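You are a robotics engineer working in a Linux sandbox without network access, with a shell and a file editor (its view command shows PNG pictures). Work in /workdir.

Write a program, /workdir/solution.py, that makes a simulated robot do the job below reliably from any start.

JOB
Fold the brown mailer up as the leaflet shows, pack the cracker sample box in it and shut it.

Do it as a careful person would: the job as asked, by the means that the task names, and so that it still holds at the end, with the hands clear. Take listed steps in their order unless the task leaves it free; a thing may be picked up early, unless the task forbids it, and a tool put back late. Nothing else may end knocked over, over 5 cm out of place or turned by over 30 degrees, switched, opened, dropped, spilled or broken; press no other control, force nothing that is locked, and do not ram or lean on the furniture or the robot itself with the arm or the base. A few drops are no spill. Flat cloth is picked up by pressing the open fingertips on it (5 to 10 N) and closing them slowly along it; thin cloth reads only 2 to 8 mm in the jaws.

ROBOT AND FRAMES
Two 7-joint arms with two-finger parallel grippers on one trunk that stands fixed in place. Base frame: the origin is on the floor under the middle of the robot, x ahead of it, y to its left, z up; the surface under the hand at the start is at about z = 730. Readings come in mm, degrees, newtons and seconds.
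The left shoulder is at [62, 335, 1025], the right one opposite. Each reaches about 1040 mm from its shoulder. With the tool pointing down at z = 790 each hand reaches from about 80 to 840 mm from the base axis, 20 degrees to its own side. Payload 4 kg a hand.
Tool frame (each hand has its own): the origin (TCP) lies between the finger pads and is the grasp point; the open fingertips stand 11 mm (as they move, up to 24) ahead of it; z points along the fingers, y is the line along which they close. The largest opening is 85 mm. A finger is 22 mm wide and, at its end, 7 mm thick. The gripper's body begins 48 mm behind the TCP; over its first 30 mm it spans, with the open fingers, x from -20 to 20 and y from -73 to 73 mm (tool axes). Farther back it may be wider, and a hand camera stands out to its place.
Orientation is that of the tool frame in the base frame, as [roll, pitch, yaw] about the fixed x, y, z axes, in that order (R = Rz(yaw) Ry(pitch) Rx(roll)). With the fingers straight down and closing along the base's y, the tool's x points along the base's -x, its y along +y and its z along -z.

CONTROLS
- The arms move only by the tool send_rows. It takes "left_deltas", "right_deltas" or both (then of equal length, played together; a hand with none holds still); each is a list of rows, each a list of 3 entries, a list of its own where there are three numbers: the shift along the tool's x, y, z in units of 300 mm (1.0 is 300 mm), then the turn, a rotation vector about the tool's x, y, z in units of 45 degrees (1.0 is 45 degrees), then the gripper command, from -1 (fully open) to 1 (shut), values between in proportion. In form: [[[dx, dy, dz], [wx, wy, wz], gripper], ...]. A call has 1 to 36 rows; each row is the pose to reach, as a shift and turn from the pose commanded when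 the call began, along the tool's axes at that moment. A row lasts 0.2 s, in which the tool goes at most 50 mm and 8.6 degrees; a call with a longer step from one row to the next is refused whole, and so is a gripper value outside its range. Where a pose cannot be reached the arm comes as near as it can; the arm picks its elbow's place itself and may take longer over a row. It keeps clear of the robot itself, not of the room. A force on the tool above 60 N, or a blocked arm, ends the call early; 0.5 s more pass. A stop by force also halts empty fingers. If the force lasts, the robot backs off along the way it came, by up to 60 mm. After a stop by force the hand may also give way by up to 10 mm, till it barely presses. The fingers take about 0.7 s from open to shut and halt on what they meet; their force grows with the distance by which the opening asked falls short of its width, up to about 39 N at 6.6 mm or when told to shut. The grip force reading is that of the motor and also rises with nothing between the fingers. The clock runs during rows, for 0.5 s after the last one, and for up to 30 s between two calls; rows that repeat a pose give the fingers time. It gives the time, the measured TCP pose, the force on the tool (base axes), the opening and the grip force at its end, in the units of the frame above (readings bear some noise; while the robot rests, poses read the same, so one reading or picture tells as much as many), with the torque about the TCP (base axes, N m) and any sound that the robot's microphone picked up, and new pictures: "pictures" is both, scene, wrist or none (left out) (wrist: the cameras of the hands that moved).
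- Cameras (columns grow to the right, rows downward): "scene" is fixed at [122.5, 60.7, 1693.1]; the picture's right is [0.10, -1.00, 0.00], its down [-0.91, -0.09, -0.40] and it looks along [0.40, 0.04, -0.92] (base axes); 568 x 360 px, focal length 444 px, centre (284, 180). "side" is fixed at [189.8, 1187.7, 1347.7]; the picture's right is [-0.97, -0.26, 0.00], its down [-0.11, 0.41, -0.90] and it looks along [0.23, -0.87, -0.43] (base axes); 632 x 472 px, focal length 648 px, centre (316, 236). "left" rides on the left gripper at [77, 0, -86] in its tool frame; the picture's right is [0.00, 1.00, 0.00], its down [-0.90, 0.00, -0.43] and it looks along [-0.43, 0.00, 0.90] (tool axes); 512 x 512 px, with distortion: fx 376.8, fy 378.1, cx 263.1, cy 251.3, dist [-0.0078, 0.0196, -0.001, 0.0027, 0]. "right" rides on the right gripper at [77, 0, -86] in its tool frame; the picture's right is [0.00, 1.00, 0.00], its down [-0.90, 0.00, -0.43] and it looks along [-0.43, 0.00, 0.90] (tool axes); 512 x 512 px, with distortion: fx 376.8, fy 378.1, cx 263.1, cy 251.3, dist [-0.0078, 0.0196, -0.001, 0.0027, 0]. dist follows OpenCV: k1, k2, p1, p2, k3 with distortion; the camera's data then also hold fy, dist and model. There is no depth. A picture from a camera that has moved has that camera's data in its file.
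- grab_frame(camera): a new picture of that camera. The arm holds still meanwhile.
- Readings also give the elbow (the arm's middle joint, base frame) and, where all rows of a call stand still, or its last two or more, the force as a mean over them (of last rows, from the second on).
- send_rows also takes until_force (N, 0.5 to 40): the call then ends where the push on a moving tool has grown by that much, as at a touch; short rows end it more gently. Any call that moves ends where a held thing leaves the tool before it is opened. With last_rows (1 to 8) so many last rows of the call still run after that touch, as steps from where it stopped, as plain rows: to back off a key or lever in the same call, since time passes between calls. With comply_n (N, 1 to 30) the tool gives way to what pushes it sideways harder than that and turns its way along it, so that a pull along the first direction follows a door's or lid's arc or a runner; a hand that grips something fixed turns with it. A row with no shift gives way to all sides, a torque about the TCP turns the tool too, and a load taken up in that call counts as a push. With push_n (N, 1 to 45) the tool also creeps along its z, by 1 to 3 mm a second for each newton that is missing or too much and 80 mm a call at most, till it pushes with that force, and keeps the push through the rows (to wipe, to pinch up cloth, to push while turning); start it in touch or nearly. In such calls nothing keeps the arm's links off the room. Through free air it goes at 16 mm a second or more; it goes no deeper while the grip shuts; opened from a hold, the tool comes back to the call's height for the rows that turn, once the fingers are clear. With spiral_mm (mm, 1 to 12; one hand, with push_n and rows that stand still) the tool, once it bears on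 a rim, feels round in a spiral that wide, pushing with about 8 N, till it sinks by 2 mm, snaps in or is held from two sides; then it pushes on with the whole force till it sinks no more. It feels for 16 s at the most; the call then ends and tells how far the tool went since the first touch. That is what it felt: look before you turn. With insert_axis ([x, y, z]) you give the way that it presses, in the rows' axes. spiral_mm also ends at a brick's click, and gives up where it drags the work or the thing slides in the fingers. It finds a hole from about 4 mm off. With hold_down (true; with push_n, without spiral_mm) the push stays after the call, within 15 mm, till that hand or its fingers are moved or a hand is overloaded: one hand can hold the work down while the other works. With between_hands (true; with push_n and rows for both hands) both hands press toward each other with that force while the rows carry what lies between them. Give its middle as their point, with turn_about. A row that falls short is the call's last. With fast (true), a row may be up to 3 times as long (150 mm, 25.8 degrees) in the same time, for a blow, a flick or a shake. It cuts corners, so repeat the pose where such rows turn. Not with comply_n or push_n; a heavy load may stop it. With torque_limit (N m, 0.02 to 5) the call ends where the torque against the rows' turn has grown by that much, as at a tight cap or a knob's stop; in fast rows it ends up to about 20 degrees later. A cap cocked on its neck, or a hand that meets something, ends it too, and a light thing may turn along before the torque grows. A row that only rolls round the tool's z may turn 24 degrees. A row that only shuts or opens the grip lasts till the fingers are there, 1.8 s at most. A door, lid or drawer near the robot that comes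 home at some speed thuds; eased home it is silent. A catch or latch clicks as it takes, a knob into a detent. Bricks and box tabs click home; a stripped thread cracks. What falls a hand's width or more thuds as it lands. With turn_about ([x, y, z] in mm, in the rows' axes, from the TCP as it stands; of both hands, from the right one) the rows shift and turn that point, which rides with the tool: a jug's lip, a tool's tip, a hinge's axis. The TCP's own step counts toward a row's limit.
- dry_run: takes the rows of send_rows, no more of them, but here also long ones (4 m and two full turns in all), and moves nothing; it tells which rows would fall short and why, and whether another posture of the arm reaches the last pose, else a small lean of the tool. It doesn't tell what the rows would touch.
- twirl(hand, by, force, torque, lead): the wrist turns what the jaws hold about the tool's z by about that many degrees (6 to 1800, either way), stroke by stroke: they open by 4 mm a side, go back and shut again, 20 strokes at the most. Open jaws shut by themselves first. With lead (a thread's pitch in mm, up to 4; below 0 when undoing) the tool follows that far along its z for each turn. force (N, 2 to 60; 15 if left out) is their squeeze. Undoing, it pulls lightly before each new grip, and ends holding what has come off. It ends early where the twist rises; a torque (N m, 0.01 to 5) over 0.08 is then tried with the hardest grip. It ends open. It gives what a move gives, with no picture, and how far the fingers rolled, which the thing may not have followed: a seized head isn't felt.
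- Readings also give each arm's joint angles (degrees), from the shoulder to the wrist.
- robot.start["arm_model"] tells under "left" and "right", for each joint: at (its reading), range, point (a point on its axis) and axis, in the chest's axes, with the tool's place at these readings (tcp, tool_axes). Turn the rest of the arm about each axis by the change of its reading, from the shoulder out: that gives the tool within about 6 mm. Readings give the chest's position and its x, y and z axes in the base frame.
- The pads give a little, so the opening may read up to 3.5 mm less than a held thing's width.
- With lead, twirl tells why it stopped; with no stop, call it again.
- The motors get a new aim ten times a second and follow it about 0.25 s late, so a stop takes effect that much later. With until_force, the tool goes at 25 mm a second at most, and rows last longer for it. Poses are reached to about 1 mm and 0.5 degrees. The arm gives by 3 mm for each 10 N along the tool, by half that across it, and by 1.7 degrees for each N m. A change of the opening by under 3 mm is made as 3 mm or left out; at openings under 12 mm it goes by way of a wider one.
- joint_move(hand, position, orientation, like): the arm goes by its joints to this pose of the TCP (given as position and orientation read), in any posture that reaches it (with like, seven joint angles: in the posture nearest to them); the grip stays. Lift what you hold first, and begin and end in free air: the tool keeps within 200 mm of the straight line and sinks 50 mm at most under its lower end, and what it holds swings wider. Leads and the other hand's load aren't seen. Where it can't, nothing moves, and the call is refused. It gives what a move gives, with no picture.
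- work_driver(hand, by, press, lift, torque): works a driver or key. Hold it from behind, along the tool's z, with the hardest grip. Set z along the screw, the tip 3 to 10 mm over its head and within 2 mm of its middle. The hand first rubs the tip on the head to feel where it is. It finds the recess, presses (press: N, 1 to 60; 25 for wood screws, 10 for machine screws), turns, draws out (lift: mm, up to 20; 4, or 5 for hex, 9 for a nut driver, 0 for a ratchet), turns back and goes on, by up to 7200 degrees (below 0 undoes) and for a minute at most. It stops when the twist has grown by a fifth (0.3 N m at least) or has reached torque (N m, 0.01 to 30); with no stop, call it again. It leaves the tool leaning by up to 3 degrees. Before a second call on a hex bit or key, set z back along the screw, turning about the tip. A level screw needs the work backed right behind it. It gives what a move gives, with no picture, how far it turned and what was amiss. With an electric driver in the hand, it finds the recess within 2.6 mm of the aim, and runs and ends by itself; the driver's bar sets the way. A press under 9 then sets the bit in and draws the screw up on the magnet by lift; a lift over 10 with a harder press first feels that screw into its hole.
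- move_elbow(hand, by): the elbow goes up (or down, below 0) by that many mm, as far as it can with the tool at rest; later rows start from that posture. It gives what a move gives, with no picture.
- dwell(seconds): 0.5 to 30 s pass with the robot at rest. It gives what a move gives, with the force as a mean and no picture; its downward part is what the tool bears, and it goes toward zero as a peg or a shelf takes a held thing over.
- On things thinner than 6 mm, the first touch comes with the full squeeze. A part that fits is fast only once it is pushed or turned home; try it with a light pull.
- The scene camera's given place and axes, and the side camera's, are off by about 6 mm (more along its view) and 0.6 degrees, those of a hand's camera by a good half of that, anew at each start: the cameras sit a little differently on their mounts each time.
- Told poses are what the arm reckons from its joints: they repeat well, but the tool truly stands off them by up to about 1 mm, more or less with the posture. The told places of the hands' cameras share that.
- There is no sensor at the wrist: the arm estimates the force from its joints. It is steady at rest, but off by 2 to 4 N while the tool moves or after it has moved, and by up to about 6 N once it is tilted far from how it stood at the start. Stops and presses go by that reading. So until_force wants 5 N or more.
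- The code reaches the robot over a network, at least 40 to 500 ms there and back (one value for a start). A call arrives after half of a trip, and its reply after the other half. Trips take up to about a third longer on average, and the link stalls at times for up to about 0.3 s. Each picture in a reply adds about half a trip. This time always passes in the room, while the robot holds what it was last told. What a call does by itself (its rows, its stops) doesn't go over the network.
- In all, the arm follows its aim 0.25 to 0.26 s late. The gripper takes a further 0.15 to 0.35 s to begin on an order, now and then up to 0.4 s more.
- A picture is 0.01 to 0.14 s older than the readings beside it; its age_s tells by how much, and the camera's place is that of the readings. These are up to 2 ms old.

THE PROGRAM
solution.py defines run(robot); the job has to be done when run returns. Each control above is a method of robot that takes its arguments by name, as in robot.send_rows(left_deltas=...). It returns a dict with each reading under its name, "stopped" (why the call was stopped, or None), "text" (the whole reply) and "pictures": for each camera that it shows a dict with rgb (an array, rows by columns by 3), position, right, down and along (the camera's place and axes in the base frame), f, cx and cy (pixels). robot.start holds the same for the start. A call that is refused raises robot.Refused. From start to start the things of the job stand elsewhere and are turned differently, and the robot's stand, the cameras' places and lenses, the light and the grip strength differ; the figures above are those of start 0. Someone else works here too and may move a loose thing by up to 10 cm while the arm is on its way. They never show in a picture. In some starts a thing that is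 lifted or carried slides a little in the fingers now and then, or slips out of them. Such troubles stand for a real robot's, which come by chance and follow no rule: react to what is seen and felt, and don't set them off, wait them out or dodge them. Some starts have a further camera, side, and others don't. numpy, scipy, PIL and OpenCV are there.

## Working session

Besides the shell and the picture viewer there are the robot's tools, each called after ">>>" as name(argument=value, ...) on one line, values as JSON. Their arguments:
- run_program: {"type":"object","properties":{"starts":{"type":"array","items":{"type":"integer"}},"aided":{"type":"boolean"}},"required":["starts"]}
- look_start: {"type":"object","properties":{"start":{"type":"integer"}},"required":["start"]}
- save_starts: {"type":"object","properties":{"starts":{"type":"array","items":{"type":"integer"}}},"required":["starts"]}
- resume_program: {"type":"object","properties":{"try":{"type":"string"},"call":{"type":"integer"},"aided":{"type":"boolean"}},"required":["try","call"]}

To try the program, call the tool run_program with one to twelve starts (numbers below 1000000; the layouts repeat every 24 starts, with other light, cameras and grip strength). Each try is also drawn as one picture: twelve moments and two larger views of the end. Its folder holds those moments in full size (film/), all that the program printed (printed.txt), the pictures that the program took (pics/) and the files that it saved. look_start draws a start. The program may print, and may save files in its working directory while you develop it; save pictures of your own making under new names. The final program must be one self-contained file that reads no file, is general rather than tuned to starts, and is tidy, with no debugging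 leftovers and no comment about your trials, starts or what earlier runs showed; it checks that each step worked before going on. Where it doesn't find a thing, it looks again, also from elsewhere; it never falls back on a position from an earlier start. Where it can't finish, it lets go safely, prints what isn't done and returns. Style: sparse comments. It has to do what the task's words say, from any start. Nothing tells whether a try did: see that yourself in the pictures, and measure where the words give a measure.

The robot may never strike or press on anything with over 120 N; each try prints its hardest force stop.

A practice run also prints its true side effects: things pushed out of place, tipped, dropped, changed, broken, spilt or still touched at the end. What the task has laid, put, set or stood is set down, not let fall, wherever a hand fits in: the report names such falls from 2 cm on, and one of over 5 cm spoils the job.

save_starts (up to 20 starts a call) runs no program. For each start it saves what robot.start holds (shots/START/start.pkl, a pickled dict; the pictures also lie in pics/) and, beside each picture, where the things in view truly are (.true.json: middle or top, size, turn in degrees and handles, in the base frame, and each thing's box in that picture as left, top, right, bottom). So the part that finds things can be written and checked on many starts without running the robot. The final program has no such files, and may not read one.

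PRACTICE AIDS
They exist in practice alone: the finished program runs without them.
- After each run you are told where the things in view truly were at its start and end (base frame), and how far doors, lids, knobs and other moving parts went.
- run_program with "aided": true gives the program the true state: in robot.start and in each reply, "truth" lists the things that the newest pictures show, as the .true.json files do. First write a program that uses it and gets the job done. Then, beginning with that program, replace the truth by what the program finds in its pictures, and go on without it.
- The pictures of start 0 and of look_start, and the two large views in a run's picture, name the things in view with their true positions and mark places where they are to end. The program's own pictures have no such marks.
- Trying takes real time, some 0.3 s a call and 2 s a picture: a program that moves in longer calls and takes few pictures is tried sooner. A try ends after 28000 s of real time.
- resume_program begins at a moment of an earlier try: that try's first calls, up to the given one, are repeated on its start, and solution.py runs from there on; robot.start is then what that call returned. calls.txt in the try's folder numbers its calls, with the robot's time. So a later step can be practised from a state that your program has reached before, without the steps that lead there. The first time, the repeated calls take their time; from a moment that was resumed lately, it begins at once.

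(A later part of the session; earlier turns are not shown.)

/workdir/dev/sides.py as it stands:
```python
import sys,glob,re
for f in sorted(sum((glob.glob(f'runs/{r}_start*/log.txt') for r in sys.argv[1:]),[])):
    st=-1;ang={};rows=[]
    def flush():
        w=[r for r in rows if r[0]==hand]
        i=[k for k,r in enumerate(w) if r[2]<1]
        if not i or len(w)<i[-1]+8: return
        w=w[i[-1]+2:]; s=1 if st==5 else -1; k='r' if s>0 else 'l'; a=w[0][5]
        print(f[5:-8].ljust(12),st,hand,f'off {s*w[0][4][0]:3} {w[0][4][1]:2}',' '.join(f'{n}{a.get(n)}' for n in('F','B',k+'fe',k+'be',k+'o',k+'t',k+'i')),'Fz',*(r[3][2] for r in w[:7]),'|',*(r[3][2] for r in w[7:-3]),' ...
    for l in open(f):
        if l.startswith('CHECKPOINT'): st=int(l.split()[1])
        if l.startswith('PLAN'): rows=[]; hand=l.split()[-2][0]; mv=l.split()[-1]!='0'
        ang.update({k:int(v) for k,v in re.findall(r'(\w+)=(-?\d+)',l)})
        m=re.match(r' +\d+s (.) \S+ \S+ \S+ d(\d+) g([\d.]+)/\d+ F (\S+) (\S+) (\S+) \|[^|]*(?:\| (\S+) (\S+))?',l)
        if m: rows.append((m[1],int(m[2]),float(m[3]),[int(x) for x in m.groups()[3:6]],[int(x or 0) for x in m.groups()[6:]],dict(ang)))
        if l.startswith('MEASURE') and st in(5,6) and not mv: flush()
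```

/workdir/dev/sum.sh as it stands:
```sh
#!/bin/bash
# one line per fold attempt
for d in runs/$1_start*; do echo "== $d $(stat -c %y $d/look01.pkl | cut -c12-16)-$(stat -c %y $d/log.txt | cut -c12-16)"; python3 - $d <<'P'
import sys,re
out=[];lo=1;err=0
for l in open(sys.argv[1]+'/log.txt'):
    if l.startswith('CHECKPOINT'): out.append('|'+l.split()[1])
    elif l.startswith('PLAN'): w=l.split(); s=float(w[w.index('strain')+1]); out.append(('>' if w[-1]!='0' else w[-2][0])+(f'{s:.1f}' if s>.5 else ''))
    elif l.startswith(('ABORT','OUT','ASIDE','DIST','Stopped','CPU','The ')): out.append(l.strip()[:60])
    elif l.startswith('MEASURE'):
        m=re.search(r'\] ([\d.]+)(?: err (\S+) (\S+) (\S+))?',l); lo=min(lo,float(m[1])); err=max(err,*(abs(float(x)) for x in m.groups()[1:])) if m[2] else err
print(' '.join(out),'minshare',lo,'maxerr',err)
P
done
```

>>> run_program(starts=[36,26,56,83,109,135,160,185,210], aided=true)

```text
start 36: the program ran to its end; ended at 1016 s after 482 calls; force stops 0; side effects: none; picture: runs/054_start36/film.png
truly, at the start (base frame, mm): brown mailer middle [626.0, 218.0, 731.0], turned -154.0 degrees; cracker sample box middle [539.0, -47.0, 744.0], turned -171.0 degrees; brown mailer inside top [628.0, 214.0, 733.0], turned -154.0 degrees; brown mailer right front ear middle [478.0, 241.0, 731.0], turned to -0.0 degrees (shut 90.0, open 0.0); brown mailer front wall middle [587.0, 296.0, 731.0], turned to 0.0 degrees (shut 90.0, open 0.0); brown mailer right outer wall middle [514.0, 162.0, 731.0], turned to 0.0 degrees (shut 90.0, open 0.0); brown mailer right wall top middle [487.0, 149.0, 731.0], turned to 0.0 degrees (shut 90.0, open 0.0); brown mailer right inner wall middle [461.0, 136.0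, 731.0], turned to 0.0 degrees (shut 90.0, open 0.0); brown mailer left front ear middle [697.0, 350.0, 731.0], turned to -0.0 degrees (shut 90.0, open 0.0); brown mailer right lid wing middle [609.0, 12.0, 731.0], turned to 0.0 degrees (shut 90.0, open 0.0); brown mailer right back ear middle [555.0, 86.0, 731.0], turned to 0.0 degrees (shut 90.0, open 0.0); brown mailer left outer wall middle [738.0, 273.0, 731.0], turned to 0.0 degrees (shut 90.0, open 0.0); brown mailer back wall middle [665.0, 139.0, 731.0], turned to -0.0 degrees (shut 90.0, open 0.0); brown mailer left wall top middle [765.0, 287.0, 731.0], turned to 0.0 degrees (shut 90.0, open 0.0); brown mailer tuck flap middle [741.0, -13.0, 731.0], turned to -0.0 degrees (shut 90.0, open 0.0); brown mailer lid middle [704.0, 62.0, 731.0], turned to -0.0 degrees (shut 90.0, open 0.0)
truly, at the end (base frame, mm): brown mailer middle [489.0, -58.0, 731.0], turned 51.0 degrees; cracker sample box middle [488.0, -62.0, 747.0], turned 48.0 degrees; brown mailer inside top [485.0, -56.0, 733.0], turned 51.0 degrees; brown mailer left wall top middle [428.0, -132.0, 785.0], turned to 78.9 degrees (shut 90.0, open 0.0); brown mailer left front ear middle [455.0, -154.0, 757.0], turned to 89.5 degrees (shut 90.0, open 0.0); brown mailer left lid wing middle [435.0, -125.0, 763.0], turned to 94.6 degrees (shut 90.0, open 0.0); brown mailer left inner wall middle [431.0, -129.0, 760.0], turned to 100.2 degrees (shut 90.0, open 0.0); brown mailer left outer wall middle [426.0, -134.0, 758.0], turned to 89.6 degrees (shut 90.0, open 0.0); brown mailer right wall top middle [549.0, 15.0, 785.0], turned to 80.5 degrees (shut 90.0, open 0.0); brown mailer lid middle [488.0, -58.0, 782.0], turned to 90.8 degrees (shut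 90.0, open 0.0); brown mailer left back ear middle [402.0, -110.0, 756.0], turned to 89.6 degrees (shut 90.0, open 0.0); brown mailer right back ear middle [523.0, 37.0, 756.0], turned to 89.6 degrees (shut 90.0, open 0.0); brown mailer front wall middle [536.0, -97.0, 758.0], turned to 89.0 degrees (shut 90.0, open 0.0); brown mailer tuck flap middle [534.0, -96.0, 757.0], turned to 88.8 degrees (shut 90.0, open 0.0); brown mailer right lid wing middle [544.0, 8.0, 763.0], turned to 93.0 degrees (shut 90.0, open 0.0); brown mailer right inner wall middle [546.0, 12.0, 760.0], turned to 98.6 degrees (shut 90.0, open 0.0)
truly, parts that move: brown mailer right front ear turns from 90 (shut) to 0 (open) degrees: -0 at the start, -50.1 to 151.5 on the way, 89.5 at the end; brown mailer front wall turns from 90 (shut) to 0 (open) degrees: 0 at the start, 0 to 152.3 on the way, 89 at the end; brown mailer right outer wall turns from 90 (shut) to 0 (open) degrees: 0 at the start, 0 to 90.5 on the way, 89.5 at the end; brown mailer right wall top turns from 90 (shut) to 0 (open) degrees: 0 at the start, 0 to 82.2 on the way, 80.5 at the end; brown mailer right inner wall turns from 90 (shut) to 0 (open) degrees: 0 at the start, 0 to 123.1 on the way, 98.6 at the end; brown mailer left front ear turns from 90 (shut) to 0 (open) degrees: -0 at the start, -50.1 to 152.4 on the way, 89.5 at the end; brown mailer right lid wing turns from 90 (shut) to 0 (open) degrees: 0 at the start, -1.5 to 161.2 on the way, 93 at the end; brown mailer right back ear turns from 90 (shut) to 0 (open) degrees: 0 at the start, -46.3 to 143.6 on the way, 89.6 at the end

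start 26: the program ran to its end; ended at 792 s after 427 calls; force stops 0; side effects: none; picture: runs/054_start26/film.png
truly, at the start (base frame, mm): brown mailer middle [551.0, 104.0, 731.0], turned -44.0 degrees; cracker sample box middle [546.0, -108.0, 744.0], turned -24.0 degrees; brown mailer inside top [553.0, 106.0, 733.0], turned -44.0 degrees; brown mailer left outer wall middle [461.0, 191.0, 731.0], turned to 0.0 degrees (shut 90.0, open 0.0); brown mailer left back ear middle [524.0, 251.0, 731.0], turned to 0.0 degrees (shut 90.0, open 0.0); brown mailer left wall top middle [440.0, 212.0, 731.0], turned to 0.0 degrees (shut 90.0, open 0.0); brown mailer right front ear middle [578.0, -44.0, 731.0], turned to -0.0 degrees (shut 90.0, open 0.0); brown mailer left inner wall middle [419.0, 232.0, 731.0], turned to 0.0 degrees (shut 90.0, open 0.0); brown mailer back wall middle [612.0, 167.0, 731.0], turned to -0.0 degrees (shut 90.0, open 0.0); brown mailer left front ear middle [403.0, 127.0, 731.0], turned to -0.0 degrees (shut 90.0, open 0.0); brown mailer left lid wing middle [597.0, 304.0, 731.0], turned to 0.0 degrees (shut 90.0, open 0.0); brown mailer front wall middle [489.0, 41.0, 731.0], turned to 0.0 degrees (shut 90.0, open 0.0); brown mailer lid middle [672.0, 229.0, 731.0], turned to -0.0 degrees (shut 90.0, open 0.0); brown mailer right inner wall middle [683.0, -25.0, 731.0], turned to 0.0 degrees (shut 90.0, open 0.0); brown mailer right wall top middle [662.0, -4.0, 731.0], turned to 0.0 degrees (shut 90.0, open 0.0); brown mailer right outer wall middle [640.0, 16.0, 731.0], turned to 0.0 degrees (shut 90.0, open 0.0)
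truly, at the end (base frame, mm): brown mailer middle [522.0, 151.0, 731.0], turned 140.0 degrees; cracker sample box middle [524.0, 148.0, 747.0], turned 140.0 degrees; brown mailer inside top [519.0, 148.0, 733.0], turned 140.0 degrees; brown mailer right wall top middle [449.0, 211.0, 785.0], turned to 79.7 degrees (shut 90.0, open 0.0); brown mailer right front ear middle [471.0, 238.0, 757.0], turned to 89.5 degrees (shut 90.0, open 0.0); brown mailer right lid wing middle [456.0, 206.0, 763.0], turned to 94.1 degrees (shut 90.0, open 0.0); brown mailer right inner wall middle [451.0, 209.0, 760.0], turned to 99.4 degrees (shut 90.0, open 0.0); brown mailer right outer wall middle [446.0, 214.0, 758.0], turned to 89.6 degrees (shut 90.0, open 0.0); brown mailer lid middle [522.0, 151.0, 782.0], turned to 90.8 degrees (shut 90.0, open 0.0); brown mailer right back ear middle [427.0, 185.0, 756.0], turned to 89.6 degrees (shut 90.0, open 0.0); brown mailer front wall middle [561.0, 198.0, 758.0], turned to 89.0 degrees (shut 90.0, open 0.0); brown mailer left wall top middle [595.0, 90.0, 785.0], turned to 79.7 degrees (shut 90.0, open 0.0); brown mailer tuck flap middle [559.0, 196.0, 757.0], turned to 88.8 degrees (shut 90.0, open 0.0); brown mailer back wall middle [483.0, 104.0, 758.0], turned to 91.4 degrees (shut 90.0, open 0.0); brown mailer left back ear middle [574.0, 64.0, 756.0], turned to 89.6 degrees (shut 90.0, open 0.0); brown mailer left lid wing middle [589.0, 97.0, 763.0], turned to 93.6 degrees (shut 90.0, open 0.0)
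truly, parts that move: brown mailer left outer wall turns from 90 (shut) to 0 (open) degrees: 0 at the start, -0.1 to 90.6 on the way, 89.6 at the end; brown mailer left back ear turns from 90 (shut) to 0 (open) degrees: 0 at the start, -48.9 to 143.4 on the way, 89.6 at the end; brown mailer left wall top turns from 90 (shut) to 0 (open) degrees: 0 at the start, 0 to 81.3 on the way, 79.7 at the end; brown mailer right front ear turns from 90 (shut) to 0 (open) degrees: -0 at the start, -70.4 to 152.6 on the way, 89.5 at the end; brown mailer left inner wall turns from 90 (shut) to 0 (open) degrees: 0 at the start, 0 to 139.8 on the way, 99.4 at the end; brown mailer back wall turns from 90 (shut) to 0 (open) degrees: -0 at the start, -0 to 152.2 on the way, 91.4 at the end; brown mailer left front ear turns from 90 (shut) to 0 (open) degrees: -0 at the start, -70.4 to 154 on the way, 89.5 at the end; brown mailer left lid wing turns from 90 (shut) to 0 (open) degrees: 0 at the start, 0 to 162.9 on the way, 93.6 at the end

start 56: the program ran to its end; ended at 807 s after 419 calls; force stops 0; side effects: none; picture: runs/054_start56/film.png
truly, at the start (base frame, mm): brown mailer middle [540.0, -65.0, 731.0], turned -136.0 degrees; cracker sample box middle [457.0, -319.0, 744.0], turned -17.0 degrees; brown mailer inside top [543.0, -68.0, 733.0], turned -136.0 degrees; brown mailer left front ear middle [567.0, 82.0, 731.0], turned to -0.0 degrees (shut 90.0, open 0.0); brown mailer front wall middle [479.0, -2.0, 731.0], turned to 0.0 degrees (shut 90.0, open 0.0); brown mailer left outer wall middle [630.0, 22.0, 731.0], turned to 0.0 degrees (shut 90.0, open 0.0); brown mailer left wall top middle [651.0, 43.0, 731.0], turned to 0.0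 degrees (shut 90.0, open 0.0); brown mailer left inner wall middle [672.0, 64.0, 731.0], turned to 0.0 degrees (shut 90.0, open 0.0); brown mailer right lid wing middle [588.0, -266.0, 731.0], turned to 0.0 degrees (shut 90.0, open 0.0); brown mailer right back ear middle [514.0, -212.0, 731.0], turned to 0.0 degrees (shut 90.0, open 0.0); brown mailer left back ear middle [688.0, -42.0, 731.0], turned to 0.0 degrees (shut 90.0, open 0.0); mailer leaflet middle [770.0, -451.0, 863.0], turned -151.0 degrees; brown mailer right inner wall middle [409.0, -194.0, 731.0], turned to 0.0 degrees (shut 90.0, open 0.0); brown mailer right wall top middle [430.0, -173.0, 731.0], turned to 0.0 degrees (shut 90.0, open 0.0); brown mailer right front ear middle [392.0, -89.0, 731.0], turned to -0.0 degrees (shut 90.0, open 0.0); brown mailer back wall middle [602.0, -128.0, 731.0], turned to -0.0 degrees (shut 90.0, open 0.0)
truly, at the end (base frame, mm): brown mailer middle [520.0, -151.0, 731.0], turned 40.0 degrees; cracker sample box middle [521.0, -152.0, 747.0], turned 38.0 degrees; brown mailer inside top [517.0, -148.0, 733.0], turned 40.0 degrees; brown mailer left wall top middle [447.0, -213.0, 785.0], turned to 79.0 degrees (shut 90.0, open 0.0); brown mailer left front ear middle [470.0, -239.0, 757.0], turned to 89.5 degrees (shut 90.0, open 0.0); brown mailer left lid wing middle [455.0, -207.0, 763.0], turned to 92.9 degrees (shut 90.0, open 0.0); brown mailer left inner wall middle [450.0, -210.0, 760.0], turned to 100.1 degrees (shut 90.0, open 0.0); brown mailer left outer wall middle [445.0, -215.0, 758.0], turned to 89.6 degrees (shut 90.0, open 0.0); brown mailer lid middle [520.0, -151.0, 782.0], turned to 90.8 degrees (shut 90.0, open 0.0); brown mailer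 left back ear middle [425.0, -187.0, 756.0], turned to 89.6 degrees (shut 90.0, open 0.0); brown mailer front wall middle [560.0, -198.0, 758.0], turned to 89.0 degrees (shut 90.0, open 0.0); brown mailer right wall top middle [592.0, -89.0, 785.0], turned to 84.8 degrees (shut 90.0, open 0.0); brown mailer tuck flap middle [558.0, -196.0, 757.0], turned to 88.8 degrees (shut 90.0, open 0.0); brown mailer right back ear middle [570.0, -64.0, 756.0], turned to 89.6 degrees (shut 90.0, open 0.0); brown mailer back wall middle [480.0, -105.0, 758.0], turned to 91.4 degrees (shut 90.0, open 0.0); brown mailer right lid wing middle [586.0, -96.0, 763.0], turned to 92.3 degrees (shut 90.0, open 0.0)
truly, parts that move: brown mailer left front ear turns from 90 (shut) to 0 (open) degrees: -0 at the start, -70.4 to 154.6 on the way, 89.5 at the end; brown mailer front wall turns from 90 (shut) to 0 (open) degrees: 0 at the start, 0 to 158.4 on the way, 89 at the end; brown mailer left outer wall turns from 90 (shut) to 0 (open) degrees: 0 at the start, 0 to 90.6 on the way, 89.6 at the end; brown mailer left wall top turns from 90 (shut) to 0 (open) degrees: 0 at the start, 0 to 80.8 on the way, 79 at the end; brown mailer left inner wall turns from 90 (shut) to 0 (open) degrees: 0 at the start, 0 to 139.9 on the way, 100.1 at the end; brown mailer right lid wing turns from 90 (shut) to 0 (open) degrees: 0 at the start, -0.3 to 161.7 on the way, 92.3 at the end; brown mailer right back ear turns from 90 (shut) to 0 (open) degrees: 0 at the start, -34.7 to 142.3 on the way, 89.6 at the end; brown mailer left back ear turns from 90 (shut) to 0 (open) degrees: 0 at the start, -34.7 to 141.1 on the way, 89.6 at the end

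start 83: the program ran to its end; ended at 1056 s after 475 calls; force stops 0; side effects: none; picture: runs/054_start83/film.png
truly, at the start (base frame, mm): brown mailer middle [604.0, 284.0, 731.0], turned -70.0 degrees; cracker sample box middle [431.0, 45.0, 744.0], turned 157.0 degrees; brown mailer inside top [607.0, 286.0, 733.0], turned -70.0 degrees; brown mailer left inner wall middle [540.0, 457.0, 731.0], turned to 0.0 degrees (shut 90.0, open 0.0); brown mailer left wall top middle [550.0, 430.0, 731.0], turned to 0.0 degrees (shut 90.0, open 0.0); brown mailer right front ear middle [564.0, 140.0, 731.0], turned to -0.0 degrees (shut 90.0, open 0.0); brown mailer left outer wall middle [560.0, 402.0, 731.0], turned to 0.0 degrees (shut 90.0, open 0.0); brown mailer left back ear middle [643.0, 429.0, 731.0], turned to 0.0 degrees (shut 90.0, open 0.0); brown mailer left front ear middle [480.0, 369.0, 731.0], turned to -0.0 degrees (shut 90.0, open 0.0); brown mailer front wall middle [521.0, 254.0, 731.0], turned to 0.0 degrees (shut 90.0, open 0.0); brown mailer left lid wing middle [732.0, 445.0, 731.0], turned to 0.0 degrees (shut 90.0, open 0.0); brown mailer right inner wall middle [667.0, 112.0, 731.0], turned to 0.0 degrees (shut 90.0, open 0.0); brown mailer right wall top middle [657.0, 139.0, 731.0], turned to 0.0 degrees (shut 90.0, open 0.0); brown mailer right outer wall middle [647.0, 167.0, 731.0], turned to 0.0 degrees (shut 90.0, open 0.0); brown mailer back wall middle [686.0, 315.0, 731.0], turned to -0.0 degrees (shut 90.0, open 0.0); brown mailer lid middle [767.0, 345.0, 731.0], turned to -0.0 degrees (shut 90.0, open 0.0)
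truly, at the end (base frame, mm): brown mailer middle [521.0, 152.0, 731.0], turned 140.0 degrees; cracker sample box middle [522.0, 153.0, 747.0], turned -40.0 degrees; brown mailer inside top [518.0, 148.0, 733.0], turned 140.0 degrees; brown mailer right wall top middle [448.0, 213.0, 785.0], turned to 83.8 degrees (shut 90.0, open 0.0); brown mailer right front ear middle [471.0, 240.0, 757.0], turned to 89.5 degrees (shut 90.0, open 0.0); brown mailer right lid wing middle [456.0, 207.0, 763.0], turned to 95.6 degrees (shut 90.0, open 0.0); brown mailer right outer wall middle [445.0, 215.0, 758.0], turned to 89.5 degrees (shut 90.0, open 0.0); brown mailer right inner wall middle [451.0, 211.0, 759.0], turned to 95.4 degrees (shut 90.0, open 0.0); brown mailer lid middle [520.0, 151.0, 782.0], turned to 90.8 degrees (shut 90.0, open 0.0); brown mailer right back ear middle [426.0, 187.0, 756.0], turned to 89.6 degrees (shut 90.0, open 0.0); brown mailer left wall top middle [593.0, 90.0, 785.0], turned to 78.7 degrees (shut 90.0, open 0.0); brown mailer front wall middle [561.0, 199.0, 758.0], turned to 89.1 degrees (shut 90.0, open 0.0); brown mailer tuck flap middle [559.0, 196.0, 757.0], turned to 88.7 degrees (shut 90.0, open 0.0); brown mailer left back ear middle [571.0, 64.0, 756.0], turned to 89.6 degrees (shut 90.0, open 0.0); brown mailer back wall middle [481.0, 105.0, 758.0], turned to 91.4 degrees (shut 90.0, open 0.0); brown mailer left lid wing middle [586.0, 97.0, 763.0], turned to 95.4 degrees (shut 90.0, open 0.0)
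truly, parts that move: brown mailer left inner wall turns from 90 (shut) to 0 (open) degrees: 0 at the start, 0 to 140.9 on the way, 100.4 at the end; brown mailer left wall top turns from 90 (shut) to 0 (open) degrees: 0 at the start, 0 to 80.4 on the way, 78.7 at the end; brown mailer right front ear turns from 90 (shut) to 0 (open) degrees: -0 at the start, -52.6 to 150.2 on the way, 89.5 at the end; brown mailer left outer wall turns from 90 (shut) to 0 (open) degrees: 0 at the start, 0 to 90.6 on the way, 89.6 at the end; brown mailer left back ear turns from 90 (shut) to 0 (open) degrees: 0 at the start, -54.5 to 143.5 on the way, 89.6 at the end; brown mailer left front ear turns from 90 (shut) to 0 (open) degrees: -0 at the start, -52.6 to 152.6 on the way, 89.5 at the end; brown mailer front wall turns from 90 (shut) to 0 (open) degrees: 0 at the start, 0 to 153 on the way, 89.1 at the end; brown mailer left lid wing turns from 90 (shut) to 0 (open) degrees: 0 at the start, -0.5 to 164.8 on the way, 95.4 at the end

start 109: the program ran to its end; ended at 1183 s after 556 calls; force stops 0; side effects: none; picture: runs/054_start109/film.png
truly, at the start (base frame, mm): brown mailer middle [623.0, -104.0, 731.0], turned -47.0 degrees; cracker sample box middle [462.0, -280.0, 744.0], turned 89.0 degrees; brown mailer inside top [626.0, -101.0, 733.0], turned -47.0 degrees; brown mailer left inner wall middle [496.0, 30.0, 731.0], turned to 0.0 degrees (shut 90.0, open 0.0); brown mailer left wall top middle [516.0, 9.0, 731.0], turned to 0.0 degrees (shut 90.0, open 0.0); brown mailer left back ear middle [602.0, 44.0, 731.0], turned to 0.0 degrees (shut 90.0, open 0.0); brown mailer left outer wall middle [537.0, -13.0, 731.0], turned to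 0.0 degrees (shut 90.0, open 0.0); mailer leaflet middle [702.0, -466.0, 863.0], turned -150.0 degrees; brown mailer left lid wing middle [678.0, 94.0, 731.0], turned to 0.0 degrees (shut 90.0, open 0.0); brown mailer left front ear middle [476.0, -75.0, 731.0], turned to -0.0 degrees (shut 90.0, open 0.0); brown mailer back wall middle [687.0, -44.0, 731.0], turned to -0.0 degrees (shut 90.0, open 0.0); brown mailer lid middle [750.0, 16.0, 731.0], turned to -0.0 degrees (shut 90.0, open 0.0); brown mailer front wall middle [559.0, -164.0, 731.0], turned to 0.0 degrees (shut 90.0, open 0.0); brown mailer right front ear middle [643.0, -252.0, 731.0], turned to -0.0 degrees (shut 90.0, open 0.0); brown mailer tuck flap middle [810.0, 72.0, 731.0], turned to -0.0 degrees (shut 90.0, open 0.0)
truly, at the end (base frame, mm): brown mailer middle [492.0, -58.0, 731.0], turned 50.0 degrees; cracker sample box middle [494.0, -59.0, 747.0], turned -130.0 degrees; brown mailer inside top [489.0, -56.0, 733.0], turned 50.0 degrees; brown mailer left wall top middle [430.0, -131.0, 785.0], turned to 79.7 degrees (shut 90.0, open 0.0); brown mailer left front ear middle [457.0, -153.0, 757.0], turned to 89.5 degrees (shut 90.0, open 0.0); brown mailer left lid wing middle [436.0, -125.0, 763.0], turned to 90.2 degrees (shut 90.0, open 0.0); brown mailer left inner wall middle [433.0, -128.0, 760.0], turned to 99.4 degrees (shut 90.0, open 0.0); brown mailer left outer wall middle [428.0, -134.0, 758.0], turned to 89.6 degrees (shut 90.0, open 0.0); brown mailer right wall top middle [553.0, 14.0, 785.0], turned to 86.0 degrees (shut 90.0, open 0.0); brown mailer lid middle [492.0, -58.0, 782.0], turned to 90.8 degrees (shut 90.0, open 0.0); brown mailer left back ear middle [405.0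, -109.0, 756.0], turned to 89.6 degrees (shut 90.0, open 0.0); brown mailer right back ear middle [528.0, 36.0, 756.0], turned to 89.5 degrees (shut 90.0, open 0.0); brown mailer front wall middle [539.0, -98.0, 758.0], turned to 89.0 degrees (shut 90.0, open 0.0); brown mailer tuck flap middle [537.0, -97.0, 757.0], turned to 88.8 degrees (shut 90.0, open 0.0); brown mailer right lid wing middle [548.0, 7.0, 763.0], turned to 92.5 degrees (shut 90.0, open 0.0); brown mailer back wall middle [445.0, -19.0, 758.0], turned to 91.4 degrees (shut 90.0, open 0.0)
truly, parts that move: brown mailer left inner wall turns from 90 (shut) to 0 (open) degrees: 0 at the start, 0 to 140.7 on the way, 99.4 at the end; brown mailer left wall top turns from 90 (shut) to 0 (open) degrees: 0 at the start, 0 to 81.4 on the way, 79.7 at the end; brown mailer left back ear turns from 90 (shut) to 0 (open) degrees: 0 at the start, -31.7 to 140.3 on the way, 89.6 at the end; brown mailer left outer wall turns from 90 (shut) to 0 (open) degrees: 0 at the start, 0 to 90.6 on the way, 89.6 at the end; brown mailer left lid wing turns from 90 (shut) to 0 (open) degrees: 0 at the start, 0 to 157.3 on the way, 90.2 at the end; brown mailer left front ear turns from 90 (shut) to 0 (open) degrees: -0 at the start, -71 to 152.5 on the way, 89.5 at the end; brown mailer back wall turns from 90 (shut) to 0 (open) degrees: -0 at the start, -0 to 147.8 on the way, 91.4 at the end; brown mailer lid turns from 90 (shut) to 0 (open) degrees: -0 at the start, -56.8 to 90.8 on the way, 90.8 at the end

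start 135: the program ran to its end; ended at 871 s after 455 calls; force stops 0; side effects: none; picture: runs/054_start135/film.png
truly, at the start (base frame, mm): brown mailer middle [547.0, 81.0, 731.0], turned -85.0 degrees; cracker sample box middle [507.0, -204.0, 744.0], turned -116.0 degrees; brown mailer inside top [551.0, 82.0, 733.0], turned -85.0 degrees; brown mailer right inner wall middle [565.0, -102.0, 731.0], turned to 0.0 degrees (shut 90.0, open 0.0); brown mailer right wall top middle [562.0, -73.0, 731.0], turned to 0.0 degrees (shut 90.0, open 0.0); brown mailer right front ear middle [472.0, -48.0, 731.0], turned to -0.0 degrees (shut 90.0, open 0.0); brown mailer right outer wall middle [559.0, -43.0, 731.0], turned to 0.0 degrees (shut 90.0, open 0.0); brown mailer left wall top middle [532.0, 235.0, 731.0], turned to 0.0 degrees (shut 90.0, open 0.0); brown mailer left inner wall middle [529.0, 265.0, 731.0], turned to 0.0 degrees (shut 90.0, open 0.0); brown mailer left outer wall middle [535.0, 206.0, 731.0], turned to 0.0 degrees (shut 90.0, open 0.0); brown mailer left front ear middle [449.0, 195.0, 731.0], turned to -0.0 degrees (shut 90.0, open 0.0); brown mailer right back ear middle [645.0, -32.0, 731.0], turned to 0.0 degrees (shut 90.0, open 0.0); brown mailer left back ear middle [622.0, 211.0, 731.0], turned to 0.0 degrees (shut 90.0, open 0.0); mailer leaflet middle [808.0, -210.0, 863.0], turned -139.0 degrees; brown mailer front wall middle [460.0, 73.0, 731.0], turned to 0.0 degrees (shut 90.0, open 0.0); brown mailer back wall middle [635.0, 90.0, 731.0], turned to -0.0 degrees (shut 90.0, open 0.0)
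truly, at the end (base frame, mm): brown mailer middle [517.0, 88.0, 731.0], turned -120.0 degrees; cracker sample box middle [515.0, -239.0, 744.0], turned -116.0 degrees; brown mailer inside top [521.0, 86.0, 733.0], turned -120.0 degrees; brown mailer right lid wing middle [544.0, -50.0, 838.0], turned to 0.0 degrees (shut 90.0, open 0.0); brown mailer tuck flap middle [633.0, 21.0, 908.0], turned to -1.1 degrees (shut 90.0, open 0.0); brown mailer lid middle [597.0, 42.0, 837.0], turned to -29.1 degrees (shut 90.0, open 0.0); brown mailer left wall top middle [566.0, 171.0, 785.0], turned to 79.6 degrees (shut 90.0, open 0.0); brown mailer left lid wing middle [651.0, 133.0, 838.0], turned to 0.0 degrees (shut 90.0, open 0.0); brown mailer right wall top middle [469.0, 6.0, 785.0], turned to 85.8 degrees (shut 90.0, open 0.0); brown mailer left front ear middle [536.0, 188.0, 757.0], turned to 89.5 degrees (shut 90.0, open 0.0); brown mailer right back ear middle [499.0, -11.0, 757.0], turned to 89.5 degrees (shut 90.0, open 0.0); brown mailer left inner wall middle [564.0, 167.0, 760.0], turned to 99.5 degrees (shut 90.0, open 0.0); brown mailer left outer wall middle [567.0, 173.0, 758.0], turned to 89.6 degrees (shut 90.0, open 0.0); brown mailer right outer wall middle [468.0, 3.0, 758.0], turned to 89.5 degrees (shut 90.0, open 0.0); brown mailer right inner wall middle [471.0, 10.0, 759.0], turned to 93.4 degrees (shut 90.0, open 0.0); brown mailer front wall middle [465.0, 119.0, 758.0], turned to 90.3 degrees (shut 90.0, open 0.0)
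truly, parts that move: brown mailer right inner wall turns from 90 (shut) to 0 (open) degrees: 0 at the start, 0 to 123.9 on the way, 93.4 at the end; brown mailer right wall top turns from 90 (shut) to 0 (open) degrees: 0 at the start, 0 to 87.3 on the way, 85.8 at the end; brown mailer right front ear turns from 90 (shut) to 0 (open) degrees: -0 at the start, -68.8 to 154.7 on the way, 89.5 at the end; brown mailer right outer wall turns from 90 (shut) to 0 (open) degrees: 0 at the start, 0 to 90.5 on the way, 89.5 at the end; brown mailer left wall top turns from 90 (shut) to 0 (open) degrees: 0 at the start, 0 to 81 on the way, 79.6 at the end; brown mailer left inner wall turns from 90 (shut) to 0 (open) degrees: 0 at the start, 0 to 140 on the way, 99.5 at the end; brown mailer left outer wall turns from 90 (shut) to 0 (open) degrees: 0 at the start, 0 to 90.6 on the way, 89.6 at the end; brown mailer left front ear turns from 90 (shut) to 0 (open) degrees: -0 at the start, -68.8 to 153.7 on the way, 89.5 at the end
Stopped: could not pack the cracker box. Not done: pack the cracker box, bend the right wing in, bend the left wing in, bend the tuck flap in, shut the lid.

start 160: the program ran to its end; ended at 762 s after 404 calls; force stops 0; side effects: none; picture: runs/054_start160/film.png
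truly, at the start (base frame, mm): brown mailer middle [543.0, 148.0, 731.0], turned -44.0 degrees; cracker sample box middle [643.0, -156.0, 744.0], turned -42.0 degrees; brown mailer inside top [546.0, 150.0, 733.0], turned -44.0 degrees; brown mailer left outer wall middle [454.0, 235.0, 731.0], turned to 0.0 degrees (shut 90.0, open 0.0); brown mailer left wall top middle [432.0, 256.0, 731.0], turned to 0.0 degrees (shut 90.0, open 0.0); brown mailer left back ear middle [516.0, 295.0, 731.0], turned to 0.0 degrees (shut 90.0, open 0.0); brown mailer left inner wall middle [411.0, 276.0, 731.0], turned to 0.0 degrees (shut 90.0, open 0.0); brown mailer left front ear middle [395.0, 171.0, 731.0], turned to -0.0 degrees (shut 90.0, open 0.0); brown mailer back wall middle [605.0, 211.0, 731.0], turned to -0.0 degrees (shut 90.0, open 0.0); brown mailer left lid wing middle [590.0, 348.0, 731.0], turned to 0.0 degrees (shut 90.0, open 0.0); brown mailer right front ear middle [570.0, 0.0, 731.0], turned to -0.0 degrees (shut 90.0, open 0.0); brown mailer front wall middle [482.0, 85.0, 731.0], turned to 0.0 degrees (shut 90.0, open 0.0); brown mailer lid middle [665.0, 272.0, 731.0], turned to -0.0 degrees (shut 90.0, open 0.0); brown mailer right outer wall middle [632.0, 60.0, 731.0], turned to 0.0 degrees (shut 90.0, open 0.0); brown mailer right wall top middle [654.0, 39.0, 731.0], turned to 0.0 degrees (shut 90.0, open 0.0); brown mailer right back ear middle [691.0, 124.0, 731.0], turned to 0.0 degrees (shut 90.0, open 0.0)
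truly, at the end (base frame, mm): brown mailer middle [519.0, 149.0, 731.0], turned 140.0 degrees; cracker sample box middle [519.0, 152.0, 747.0], turned 138.0 degrees; brown mailer inside top [516.0, 145.0, 733.0], turned 140.0 degrees; brown mailer right wall top middle [446.0, 210.0, 785.0], turned to 79.4 degrees (shut 90.0, open 0.0); brown mailer right front ear middle [468.0, 236.0, 757.0], turned to 89.5 degrees (shut 90.0, open 0.0); brown mailer right lid wing middle [454.0, 204.0, 763.0], turned to 95.7 degrees (shut 90.0, open 0.0); brown mailer right inner wall middle [449.0, 207.0, 760.0], turned to 99.7 degrees (shut 90.0, open 0.0); brown mailer right outer wall middle [443.0, 212.0, 758.0], turned to 89.6 degrees (shut 90.0, open 0.0); brown mailer lid middle [519.0, 148.0, 782.0], turned to 90.8 degrees (shut 90.0, open 0.0); brown mailer right back ear middle [424.0, 184.0, 756.0], turned to 89.6 degrees (shut 90.0, open 0.0); brown mailer left wall top middle [592.0, 87.0, 785.0], turned to 78.7 degrees (shut 90.0, open 0.0); brown mailer front wall middle [559.0, 196.0, 758.0], turned to 89.0 degrees (shut 90.0, open 0.0); brown mailer tuck flap middle [557.0, 194.0, 757.0], turned to 88.7 degrees (shut 90.0, open 0.0); brown mailer left back ear middle [570.0, 61.0, 756.0], turned to 89.6 degrees (shut 90.0, open 0.0); brown mailer back wall middle [480.0, 102.0, 758.0], turned to 91.4 degrees (shut 90.0, open 0.0); brown mailer left lid wing middle [584.0, 95.0, 763.0], turned to 96.2 degrees (shut 90.0, open 0.0)
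truly, parts that move: brown mailer left outer wall turns from 90 (shut) to 0 (open) degrees: 0 at the start, 0 to 90.6 on the way, 89.6 at the end; brown mailer left wall top turns from 90 (shut) to 0 (open) degrees: 0 at the start, 0 to 80.2 on the way, 78.7 at the end; brown mailer left back ear turns from 90 (shut) to 0 (open) degrees: 0 at the start, -62.4 to 143.1 on the way, 89.6 at the end; brown mailer left inner wall turns from 90 (shut) to 0 (open) degrees: 0 at the start, 0 to 140.7 on the way, 100.4 at the end; brown mailer left front ear turns from 90 (shut) to 0 (open) degrees: -0 at the start, -52.6 to 151.7 on the way, 89.5 at the end; brown mailer back wall turns from 90 (shut) to 0 (open) degrees: -0 at the start, -0 to 156.1 on the way, 91.4 at the end; brown mailer left lid wing turns from 90 (shut) to 0 (open) degrees: 0 at the start, -0.1 to 167.5 on the way, 96.2 at the end; brown mailer right front ear turns from 90 (shut) to 0 (open) degrees: -0 at the start, -52.6 to 148.7 on the way, 89.5 at the end

start 185: the program ran to its end; ended at 719 s after 374 calls; force stops 0; side effects: none; picture: runs/054_start185/film.png
truly, at the start (base frame, mm): brown mailer middle [370.0, 137.0, 731.0], turned -132.0 degrees; cracker sample box middle [349.0, -134.0, 744.0], turned 156.0 degrees; brown mailer inside top [373.0, 135.0, 733.0], turned -132.0 degrees; brown mailer right lid wing middle [429.0, -60.0, 731.0], turned to 0.0 degrees (shut 90.0, open 0.0); brown mailer lid middle [499.0, 20.0, 731.0], turned to -0.0 degrees (shut 90.0, open 0.0); brown mailer tuck flap middle [560.0, -36.0, 731.0], turned to -0.0 degrees (shut 90.0, open 0.0); brown mailer right back ear middle [352.0, -11.0, 731.0], turned to 0.0 degrees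 (shut 90.0, open 0.0); brown mailer left inner wall middle [494.0, 273.0, 731.0], turned to 0.0 degrees (shut 90.0, open 0.0); brown mailer back wall middle [435.0, 78.0, 731.0], turned to -0.0 degrees (shut 90.0, open 0.0); brown mailer left wall top middle [474.0, 252.0, 731.0], turned to 0.0 degrees (shut 90.0, open 0.0); brown mailer left front ear middle [388.0, 286.0, 731.0], turned to -0.0 degrees (shut 90.0, open 0.0); brown mailer left outer wall middle [454.0, 230.0, 731.0], turned to 0.0 degrees (shut 90.0, open 0.0); brown mailer right outer wall middle [286.0, 45.0, 731.0], turned to 0.0 degrees (shut 90.0, open 0.0); brown mailer right wall top middle [265.0, 23.0, 731.0], turned to 0.0 degrees (shut 90.0, open 0.0); brown mailer left lid wing middle [572.0, 97.0, 731.0], turned to 0.0 degrees (shut 90.0, open 0.0); brown mailer right inner wall middle [246.0, 1.0, 731.0], turned to 0.0 degrees (shut 90.0, open 0.0)
truly, at the end (base frame, mm): brown mailer middle [489.0, 64.0, 731.0], turned 130.0 degrees; cracker sample box middle [489.0, 65.0, 747.0], turned -49.0 degrees; brown mailer inside top [485.0, 61.0, 733.0], turned 130.0 degrees; brown mailer right wall top middle [428.0, 137.0, 785.0], turned to 85.0 degrees (shut 90.0, open 0.0); brown mailer right front ear middle [454.0, 159.0, 757.0], turned to 89.5 degrees (shut 90.0, open 0.0); brown mailer right lid wing middle [434.0, 131.0, 763.0], turned to 93.3 degrees (shut 90.0, open 0.0); brown mailer right outer wall middle [425.0, 140.0, 758.0], turned to 89.5 degrees (shut 90.0, open 0.0); brown mailer right inner wall middle [430.0, 134.0, 759.0], turned to 94.2 degrees (shut 90.0, open 0.0); brown mailer left wall top middle [550.0, -9.0, 785.0], turned to 79.3 degrees (shut 90.0, open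 0.0); brown mailer lid middle [488.0, 64.0, 782.0], turned to 90.8 degrees (shut 90.0, open 0.0); brown mailer right back ear middle [402.0, 115.0, 756.0], turned to 89.6 degrees (shut 90.0, open 0.0); brown mailer left back ear middle [524.0, -31.0, 756.0], turned to 89.6 degrees (shut 90.0, open 0.0); brown mailer front wall middle [536.0, 104.0, 758.0], turned to 89.0 degrees (shut 90.0, open 0.0); brown mailer tuck flap middle [534.0, 102.0, 757.0], turned to 88.8 degrees (shut 90.0, open 0.0); brown mailer left lid wing middle [544.0, -1.0, 763.0], turned to 95.8 degrees (shut 90.0, open 0.0); brown mailer left inner wall middle [547.0, -6.0, 760.0], turned to 99.8 degrees (shut 90.0, open 0.0)
truly, parts that move: brown mailer right lid wing turns from 90 (shut) to 0 (open) degrees: 0 at the start, -1.2 to 161.4 on the way, 93.3 at the end; brown mailer lid turns from 90 (shut) to 0 (open) degrees: -0 at the start, -59.9 to 90.8 on the way, 90.8 at the end; brown mailer tuck flap turns from 90 (shut) to 0 (open) degrees: -0 at the start, -8 to 142.4 on the way, 88.8 at the end; brown mailer right back ear turns from 90 (shut) to 0 (open) degrees: 0 at the start, -43.2 to 142.5 on the way, 89.6 at the end; brown mailer left inner wall turns from 90 (shut) to 0 (open) degrees: 0 at the start, 0 to 140.8 on the way, 99.8 at the end; brown mailer back wall turns from 90 (shut) to 0 (open) degrees: -0 at the start, -0 to 150.7 on the way, 91.4 at the end; brown mailer left wall top turns from 90 (shut) to 0 (open) degrees: 0 at the start, 0 to 81.1 on the way, 79.3 at the end; brown mailer left front ear turns from 90 (shut) to 0 (open) degrees: -0 at the start, -69.8 to 151.3 on the way, 89.5 at the end

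start 210: the program ran to its end; ended at 897 s after 464 calls; force stops 0; side effects: none; picture: runs/054_start210/film.png
truly, at the start (base frame, mm): brown mailer middle [573.0, 89.0, 731.0], turned -156.0 degrees; cracker sample box middle [411.0, -115.0, 744.0], turned -116.0 degrees; brown mailer inside top [575.0, 85.0, 733.0], turned -156.0 degrees; brown mailer right lid wing middle [548.0, -115.0, 731.0], turned to 0.0 degrees (shut 90.0, open 0.0); brown mailer front wall middle [537.0, 169.0, 731.0], turned to 0.0 degrees (shut 90.0, open 0.0); brown mailer right back ear middle [497.0, -40.0, 731.0], turned to 0.0 degrees (shut 90.0, open 0.0); brown mailer lid middle [644.0, -70.0, 731.0], turned to -0.0 degrees (shut 90.0, open 0.0); brown mailer right front ear middle [426.0, 119.0, 731.0], turned to -0.0 degrees (shut 90.0, open 0.0); brown mailer tuck flap middle [678.0, -146.0, 731.0], turned to -0.0 degrees (shut 90.0, open 0.0); brown mailer back wall middle [609.0, 9.0, 731.0], turned to -0.0 degrees (shut 90.0, open 0.0); brown mailer left front ear middle [649.0, 218.0, 731.0], turned to -0.0 degrees (shut 90.0, open 0.0); brown mailer right outer wall middle [459.0, 38.0, 731.0], turned to 0.0 degrees (shut 90.0, open 0.0); brown mailer right wall top middle [432.0, 26.0, 731.0], turned to 0.0 degrees (shut 90.0, open 0.0); brown mailer right inner wall middle [405.0, 14.0, 731.0], turned to 0.0 degrees (shut 90.0, open 0.0); mailer leaflet middle [814.0, -232.0, 863.0], turned -129.0 degrees; brown mailer left outer wall middle [687.0, 140.0, 731.0], turned to 0.0 degrees (shut 90.0, open 0.0)
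truly, at the end (base frame, mm): brown mailer middle [491.0, -59.0, 731.0], turned 50.0 degrees; cracker sample box middle [495.0, -56.0, 747.0], turned 49.0 degrees; brown mailer inside top [488.0, -56.0, 733.0], turned 50.0 degrees; brown mailer left wall top middle [430.0, -132.0, 785.0], turned to 78.8 degrees (shut 90.0, open 0.0); brown mailer left front ear middle [457.0, -154.0, 757.0], turned to 89.5 degrees (shut 90.0, open 0.0); brown mailer left lid wing middle [437.0, -125.0, 763.0], turned to 95.1 degrees (shut 90.0, open 0.0); brown mailer left inner wall middle [433.0, -129.0, 760.0], turned to 100.3 degrees (shut 90.0, open 0.0); brown mailer left outer wall middle [428.0, -134.0, 758.0], turned to 89.6 degrees (shut 90.0, open 0.0); brown mailer right wall top middle [552.0, 15.0, 785.0], turned to 84.3 degrees (shut 90.0, open 0.0); brown mailer lid middle [491.0, -58.0, 782.0], turned to 90.8 degrees (shut 90.0, open 0.0); brown mailer left back ear middle [404.0, -110.0, 756.0], turned to 89.6 degrees (shut 90.0, open 0.0); brown mailer right back ear middle [526.0, 36.0, 756.0], turned to 89.6 degrees (shut 90.0, open 0.0); brown mailer front wall middle [539.0, -98.0, 758.0], turned to 89.0 degrees (shut 90.0, open 0.0); brown mailer tuck flap middle [537.0, -96.0, 757.0], turned to 88.8 degrees (shut 90.0, open 0.0); brown mailer right lid wing middle [547.0, 7.0, 763.0], turned to 93.8 degrees (shut 90.0, open 0.0); brown mailer back wall middle [444.0, -20.0, 758.0], turned to 91.4 degrees (shut 90.0, open 0.0)
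truly, parts that move: brown mailer right lid wing turns from 90 (shut) to 0 (open) degrees: 0 at the start, -0.9 to 162.8 on the way, 93.8 at the end; brown mailer front wall turns from 90 (shut) to 0 (open) degrees: 0 at the start, 0 to 153.6 on the way, 89 at the end; brown mailer right back ear turns from 90 (shut) to 0 (open) degrees: 0 at the start, -42.9 to 142.6 on the way, 89.6 at the end; brown mailer lid turns from 90 (shut) to 0 (open) degrees: -0 at the start, -59.2 to 90.8 on the way, 90.8 at the end; brown mailer right front ear turns from 90 (shut) to 0 (open) degrees: -0 at the start, -54.9 to 152.6 on the way, 89.5 at the end; brown mailer tuck flap turns from 90 (shut) to 0 (open) degrees: -0 at the start, -8.5 to 141.7 on the way, 88.8 at the end; brown mailer back wall turns from 90 (shut) to 0 (open) degrees: -0 at the start, -0 to 150.6 on the way, 91.4 at the end; brown mailer left front ear turns from 90 (shut) to 0 (open) degrees: -0 at the start, -54.9 to 152.6 on the way, 89.5 at the end
```

```bash
cd /workdir && dev/sum.sh 054; python3 dev/sides.py 054
```

```text
== runs/054_start109 02:00-02:27
|0 > > >0.6 l |1 r |2 > l |3 > l |4 > l |5 r ABORT at [16] click r |6 > l ABORT at [16] click l |7 r ABORT at [2] crackers r |8 > r |9 > l |10 l |11 > l The cracker box is packed and the mailer is shut. CPU 34.377688539 269 MB minshare 0.75 maxerr 2.2
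== runs/054_start135 02:00-02:16
|0 > > r |1 l |2 > l |3 > r |4 l |5 r |6 > l |7 > r ABORT at [2] crackers r DISTURBED r DISTURBED r DISTURBED r DISTURBED r DISTURBED r DISTURBED r DISTURBED r DISTURBED r DISTURBED r DISTURBED r DISTURBED r DISTURBED r DISTURBED r DISTURBED Stopped: could not pack the cracker box. Not done: pack the  CPU 29.904954166 269 MB minshare 0.86 maxerr 2.5
== runs/054_start160 02:00-02:19
|0 r |1 l |2 > l |3 > r |4 l |5 > r |6 > l |7 > r |8 r |9 l |10 r |11 > r The cracker box is packed and the mailer is shut. CPU 36.141803379 336 MB minshare 0.71 maxerr 1.6
== runs/054_start185 02:00-02:18
|0 > l |1 r |2 r |3 > r |4 l |5 r |6 l |7 r |8 > r |9 l |10 r |11 > r The cracker box is packed and the mailer is shut. CPU 20.253522375 293 MB minshare 0.83 maxerr 0.8
== runs/054_start210 02:00-02:22
|0 l |1 r |2 > l |3 > r |4 l |5 r |6 > l |7 l DISTURBED l DISTURBED l DISTURBED l DISTURBED l DISTURBED l |8 > r |9 > l |10 l |11 > l The cracker box is packed and the mailer is shut. CPU 26.291716363 269 MB minshare 0.82 maxerr 2.8
== runs/054_start26 02:00-02:20
|0 > > r |1 l |2 l |3 > r |4 l |5 > r |6 > l |7 l |8 r |9 > l |10 l |11 > r The cracker box is packed and the mailer is shut. CPU 29.192924303 289 MB minshare 0.76 maxerr 1.9
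== runs/054_start36 02:00-02:24
|0 > l |1 > l |2 > l |3 > r |4 > l |5 >0.7 ASIDE inf False r |6 > l |7 > l |8 > r |9 > l |10 l |11 > l The cracker box is packed and the mailer is shut. CPU 31.993567555 270 MB minshare 0.85 maxerr 1.9
== runs/054_start56 02:00-02:20
|0 > l |1 r |2 > l |3 > r |4 l |5 r |6 > l |7 r |8 > r |9 > l |10 l |11 > l The cracker box is packed and the mailer is shut. CPU 27.547936287 270 MB minshare 0.8 maxerr 1.5
== runs/054_start83 02:00-02:25
|0 > l |1 > l |2 > l |3 > r |4 l |5 > r |6 > l |7 l ABORT at [3] crackers l |8 > r |9 > l |10 l |11 > r The cracker box is packed and the mailer is shut. CPU 39.818096802 269 MB minshare 0.75 maxerr 1.5
054_start109 5 r off  -2  1 F79 B78 rfe88 rbe87 ro82 rt8 ri92 Fz 3 3 2 4 10 16 10 | 20 28 32 36 | Fx -4 4 d 21
054_start109 5 r off   2  1 F83 B78 rfe89 rbe89 ro87 rt40 ri72 Fz 2 0 3 2 12 17 10 | 18 24 27 29 | Fx 1 2 d 15
054_start109 6 l off  -3  2 F90 B88 lfe89 lbe89 lo82 lt10 li90 Fz 2 1 0 -3 3 7 5 | 14 23 25 29 | Fx -7 1 d 25
054_start109 6 l off  -2  2 F90 B88 lfe89 lbe89 lo81 lt39 li79 Fz 0 0 -1 -2 0 -1 0 | 12 18 | Fx -3 1 d 12
054_start135 5 r off  -3  1 F78 B79 rfe88 rbe88 ro84 rt8 ri88 Fz 4 1 2 0 9 16 11 | 12 20 24 27 30 32 | Fx -7 -5 d 26
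054_start135 6 l off  -5  2 F88 B86 lfe89 lbe88 lo79 lt9 li92 Fz 2 1 4 5 4 10 6 | 17 22 | Fx -6 0 d 14
054_start160 5 r off  -6  2 F85 B79 rfe88 rbe86 ro77 rt10 ri95 Fz 2 1 4 9 3 7 4 | 13 20 26 | Fx -3 0 d 23
054_start160 6 l off  -3  1 F90 B88 lfe88 lbe88 lo80 lt8 li93 Fz 6 4 3 2 6 12 9 | 18 23 25 | Fx -7 0 d 16
054_start185 5 r off  -5  0 F81 B77 rfe86 rbe86 ro78 rt9 ri92 Fz 0 1 5 3 4 13 6 | 16 25 27 30 35 | Fx -5 0 d 25
054_start185 6 l off  -2  0 F87 B87 lfe89 lbe89 lo83 lt7 li93 Fz 3 2 4 5 5 11 8 | 21 26 31 | Fx -7 -3 d 17
054_start210 5 r off  -5  1 F79 B77 rfe86 rbe86 ro77 rt10 ri96 Fz 1 -1 3 7 1 7 4 | 11 19 23 28 30 | Fx -3 4 d 27
054_start210 6 l off  -4  2 F90 B87 lfe89 lbe88 lo79 lt10 li94 Fz 0 1 -2 -1 1 7 4 | 17 22 | Fx -4 1 d 15
054_start26  5 r off  -8  2 F90 B78 rfe86 rbe84 ro70 rt11 ri98 Fz 4 4 7 9 18 5 4 | 14 20 25 | Fx -7 1 d 21
054_start26  6 l off   0  2 F90 B87 lfe89 lbe89 lo87 lt7 li89 Fz -1 -1 0 -1 1 4 3 | 16 25 30 34 38 41 43 | Fx -3 0 d 30
054_start36  5 r off  -5  1 F87 B73 rfe88 rbe86 ro79 rt12 ri86 Fz 2 2 7 11 12 11 8 | 13 21 24 26 | Fx -4 -1 d 23
054_start36  6 l off  -3  1 F90 B87 lfe89 lbe89 lo81 lt8 li92 Fz 1 1 3 4 5 11 7 | 18 24 | Fx -4 1 d 14
054_start56  5 r off  -4  2 F79 B78 rfe85 rbe86 ro78 rt11 ri92 Fz 2 2 2 3 6 12 7 | 16 24 27 30 | Fx -5 1 d 20
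054_start56  6 l off  -3  1 F90 B86 lfe89 lbe89 lo82 lt10 li90 Fz 2 -2 0 2 2 7 4 | 12 20 22 24 | Fx -6 -4 d 17
054_start83  5 r off  -5  2 F88 B74 rfe88 rbe85 ro77 rt12 ri96 Fz 1 2 9 16 26 37 -1 | 14 22 24 28 30 35 | Fx -8 -1 d 25
054_start83  6 l off  -3  2 F89 B88 lfe89 lbe89 lo82 lt8 li93 Fz 1 2 1 -1 3 4 2 | 17 23 25 | Fx -6 -1 d 18
```

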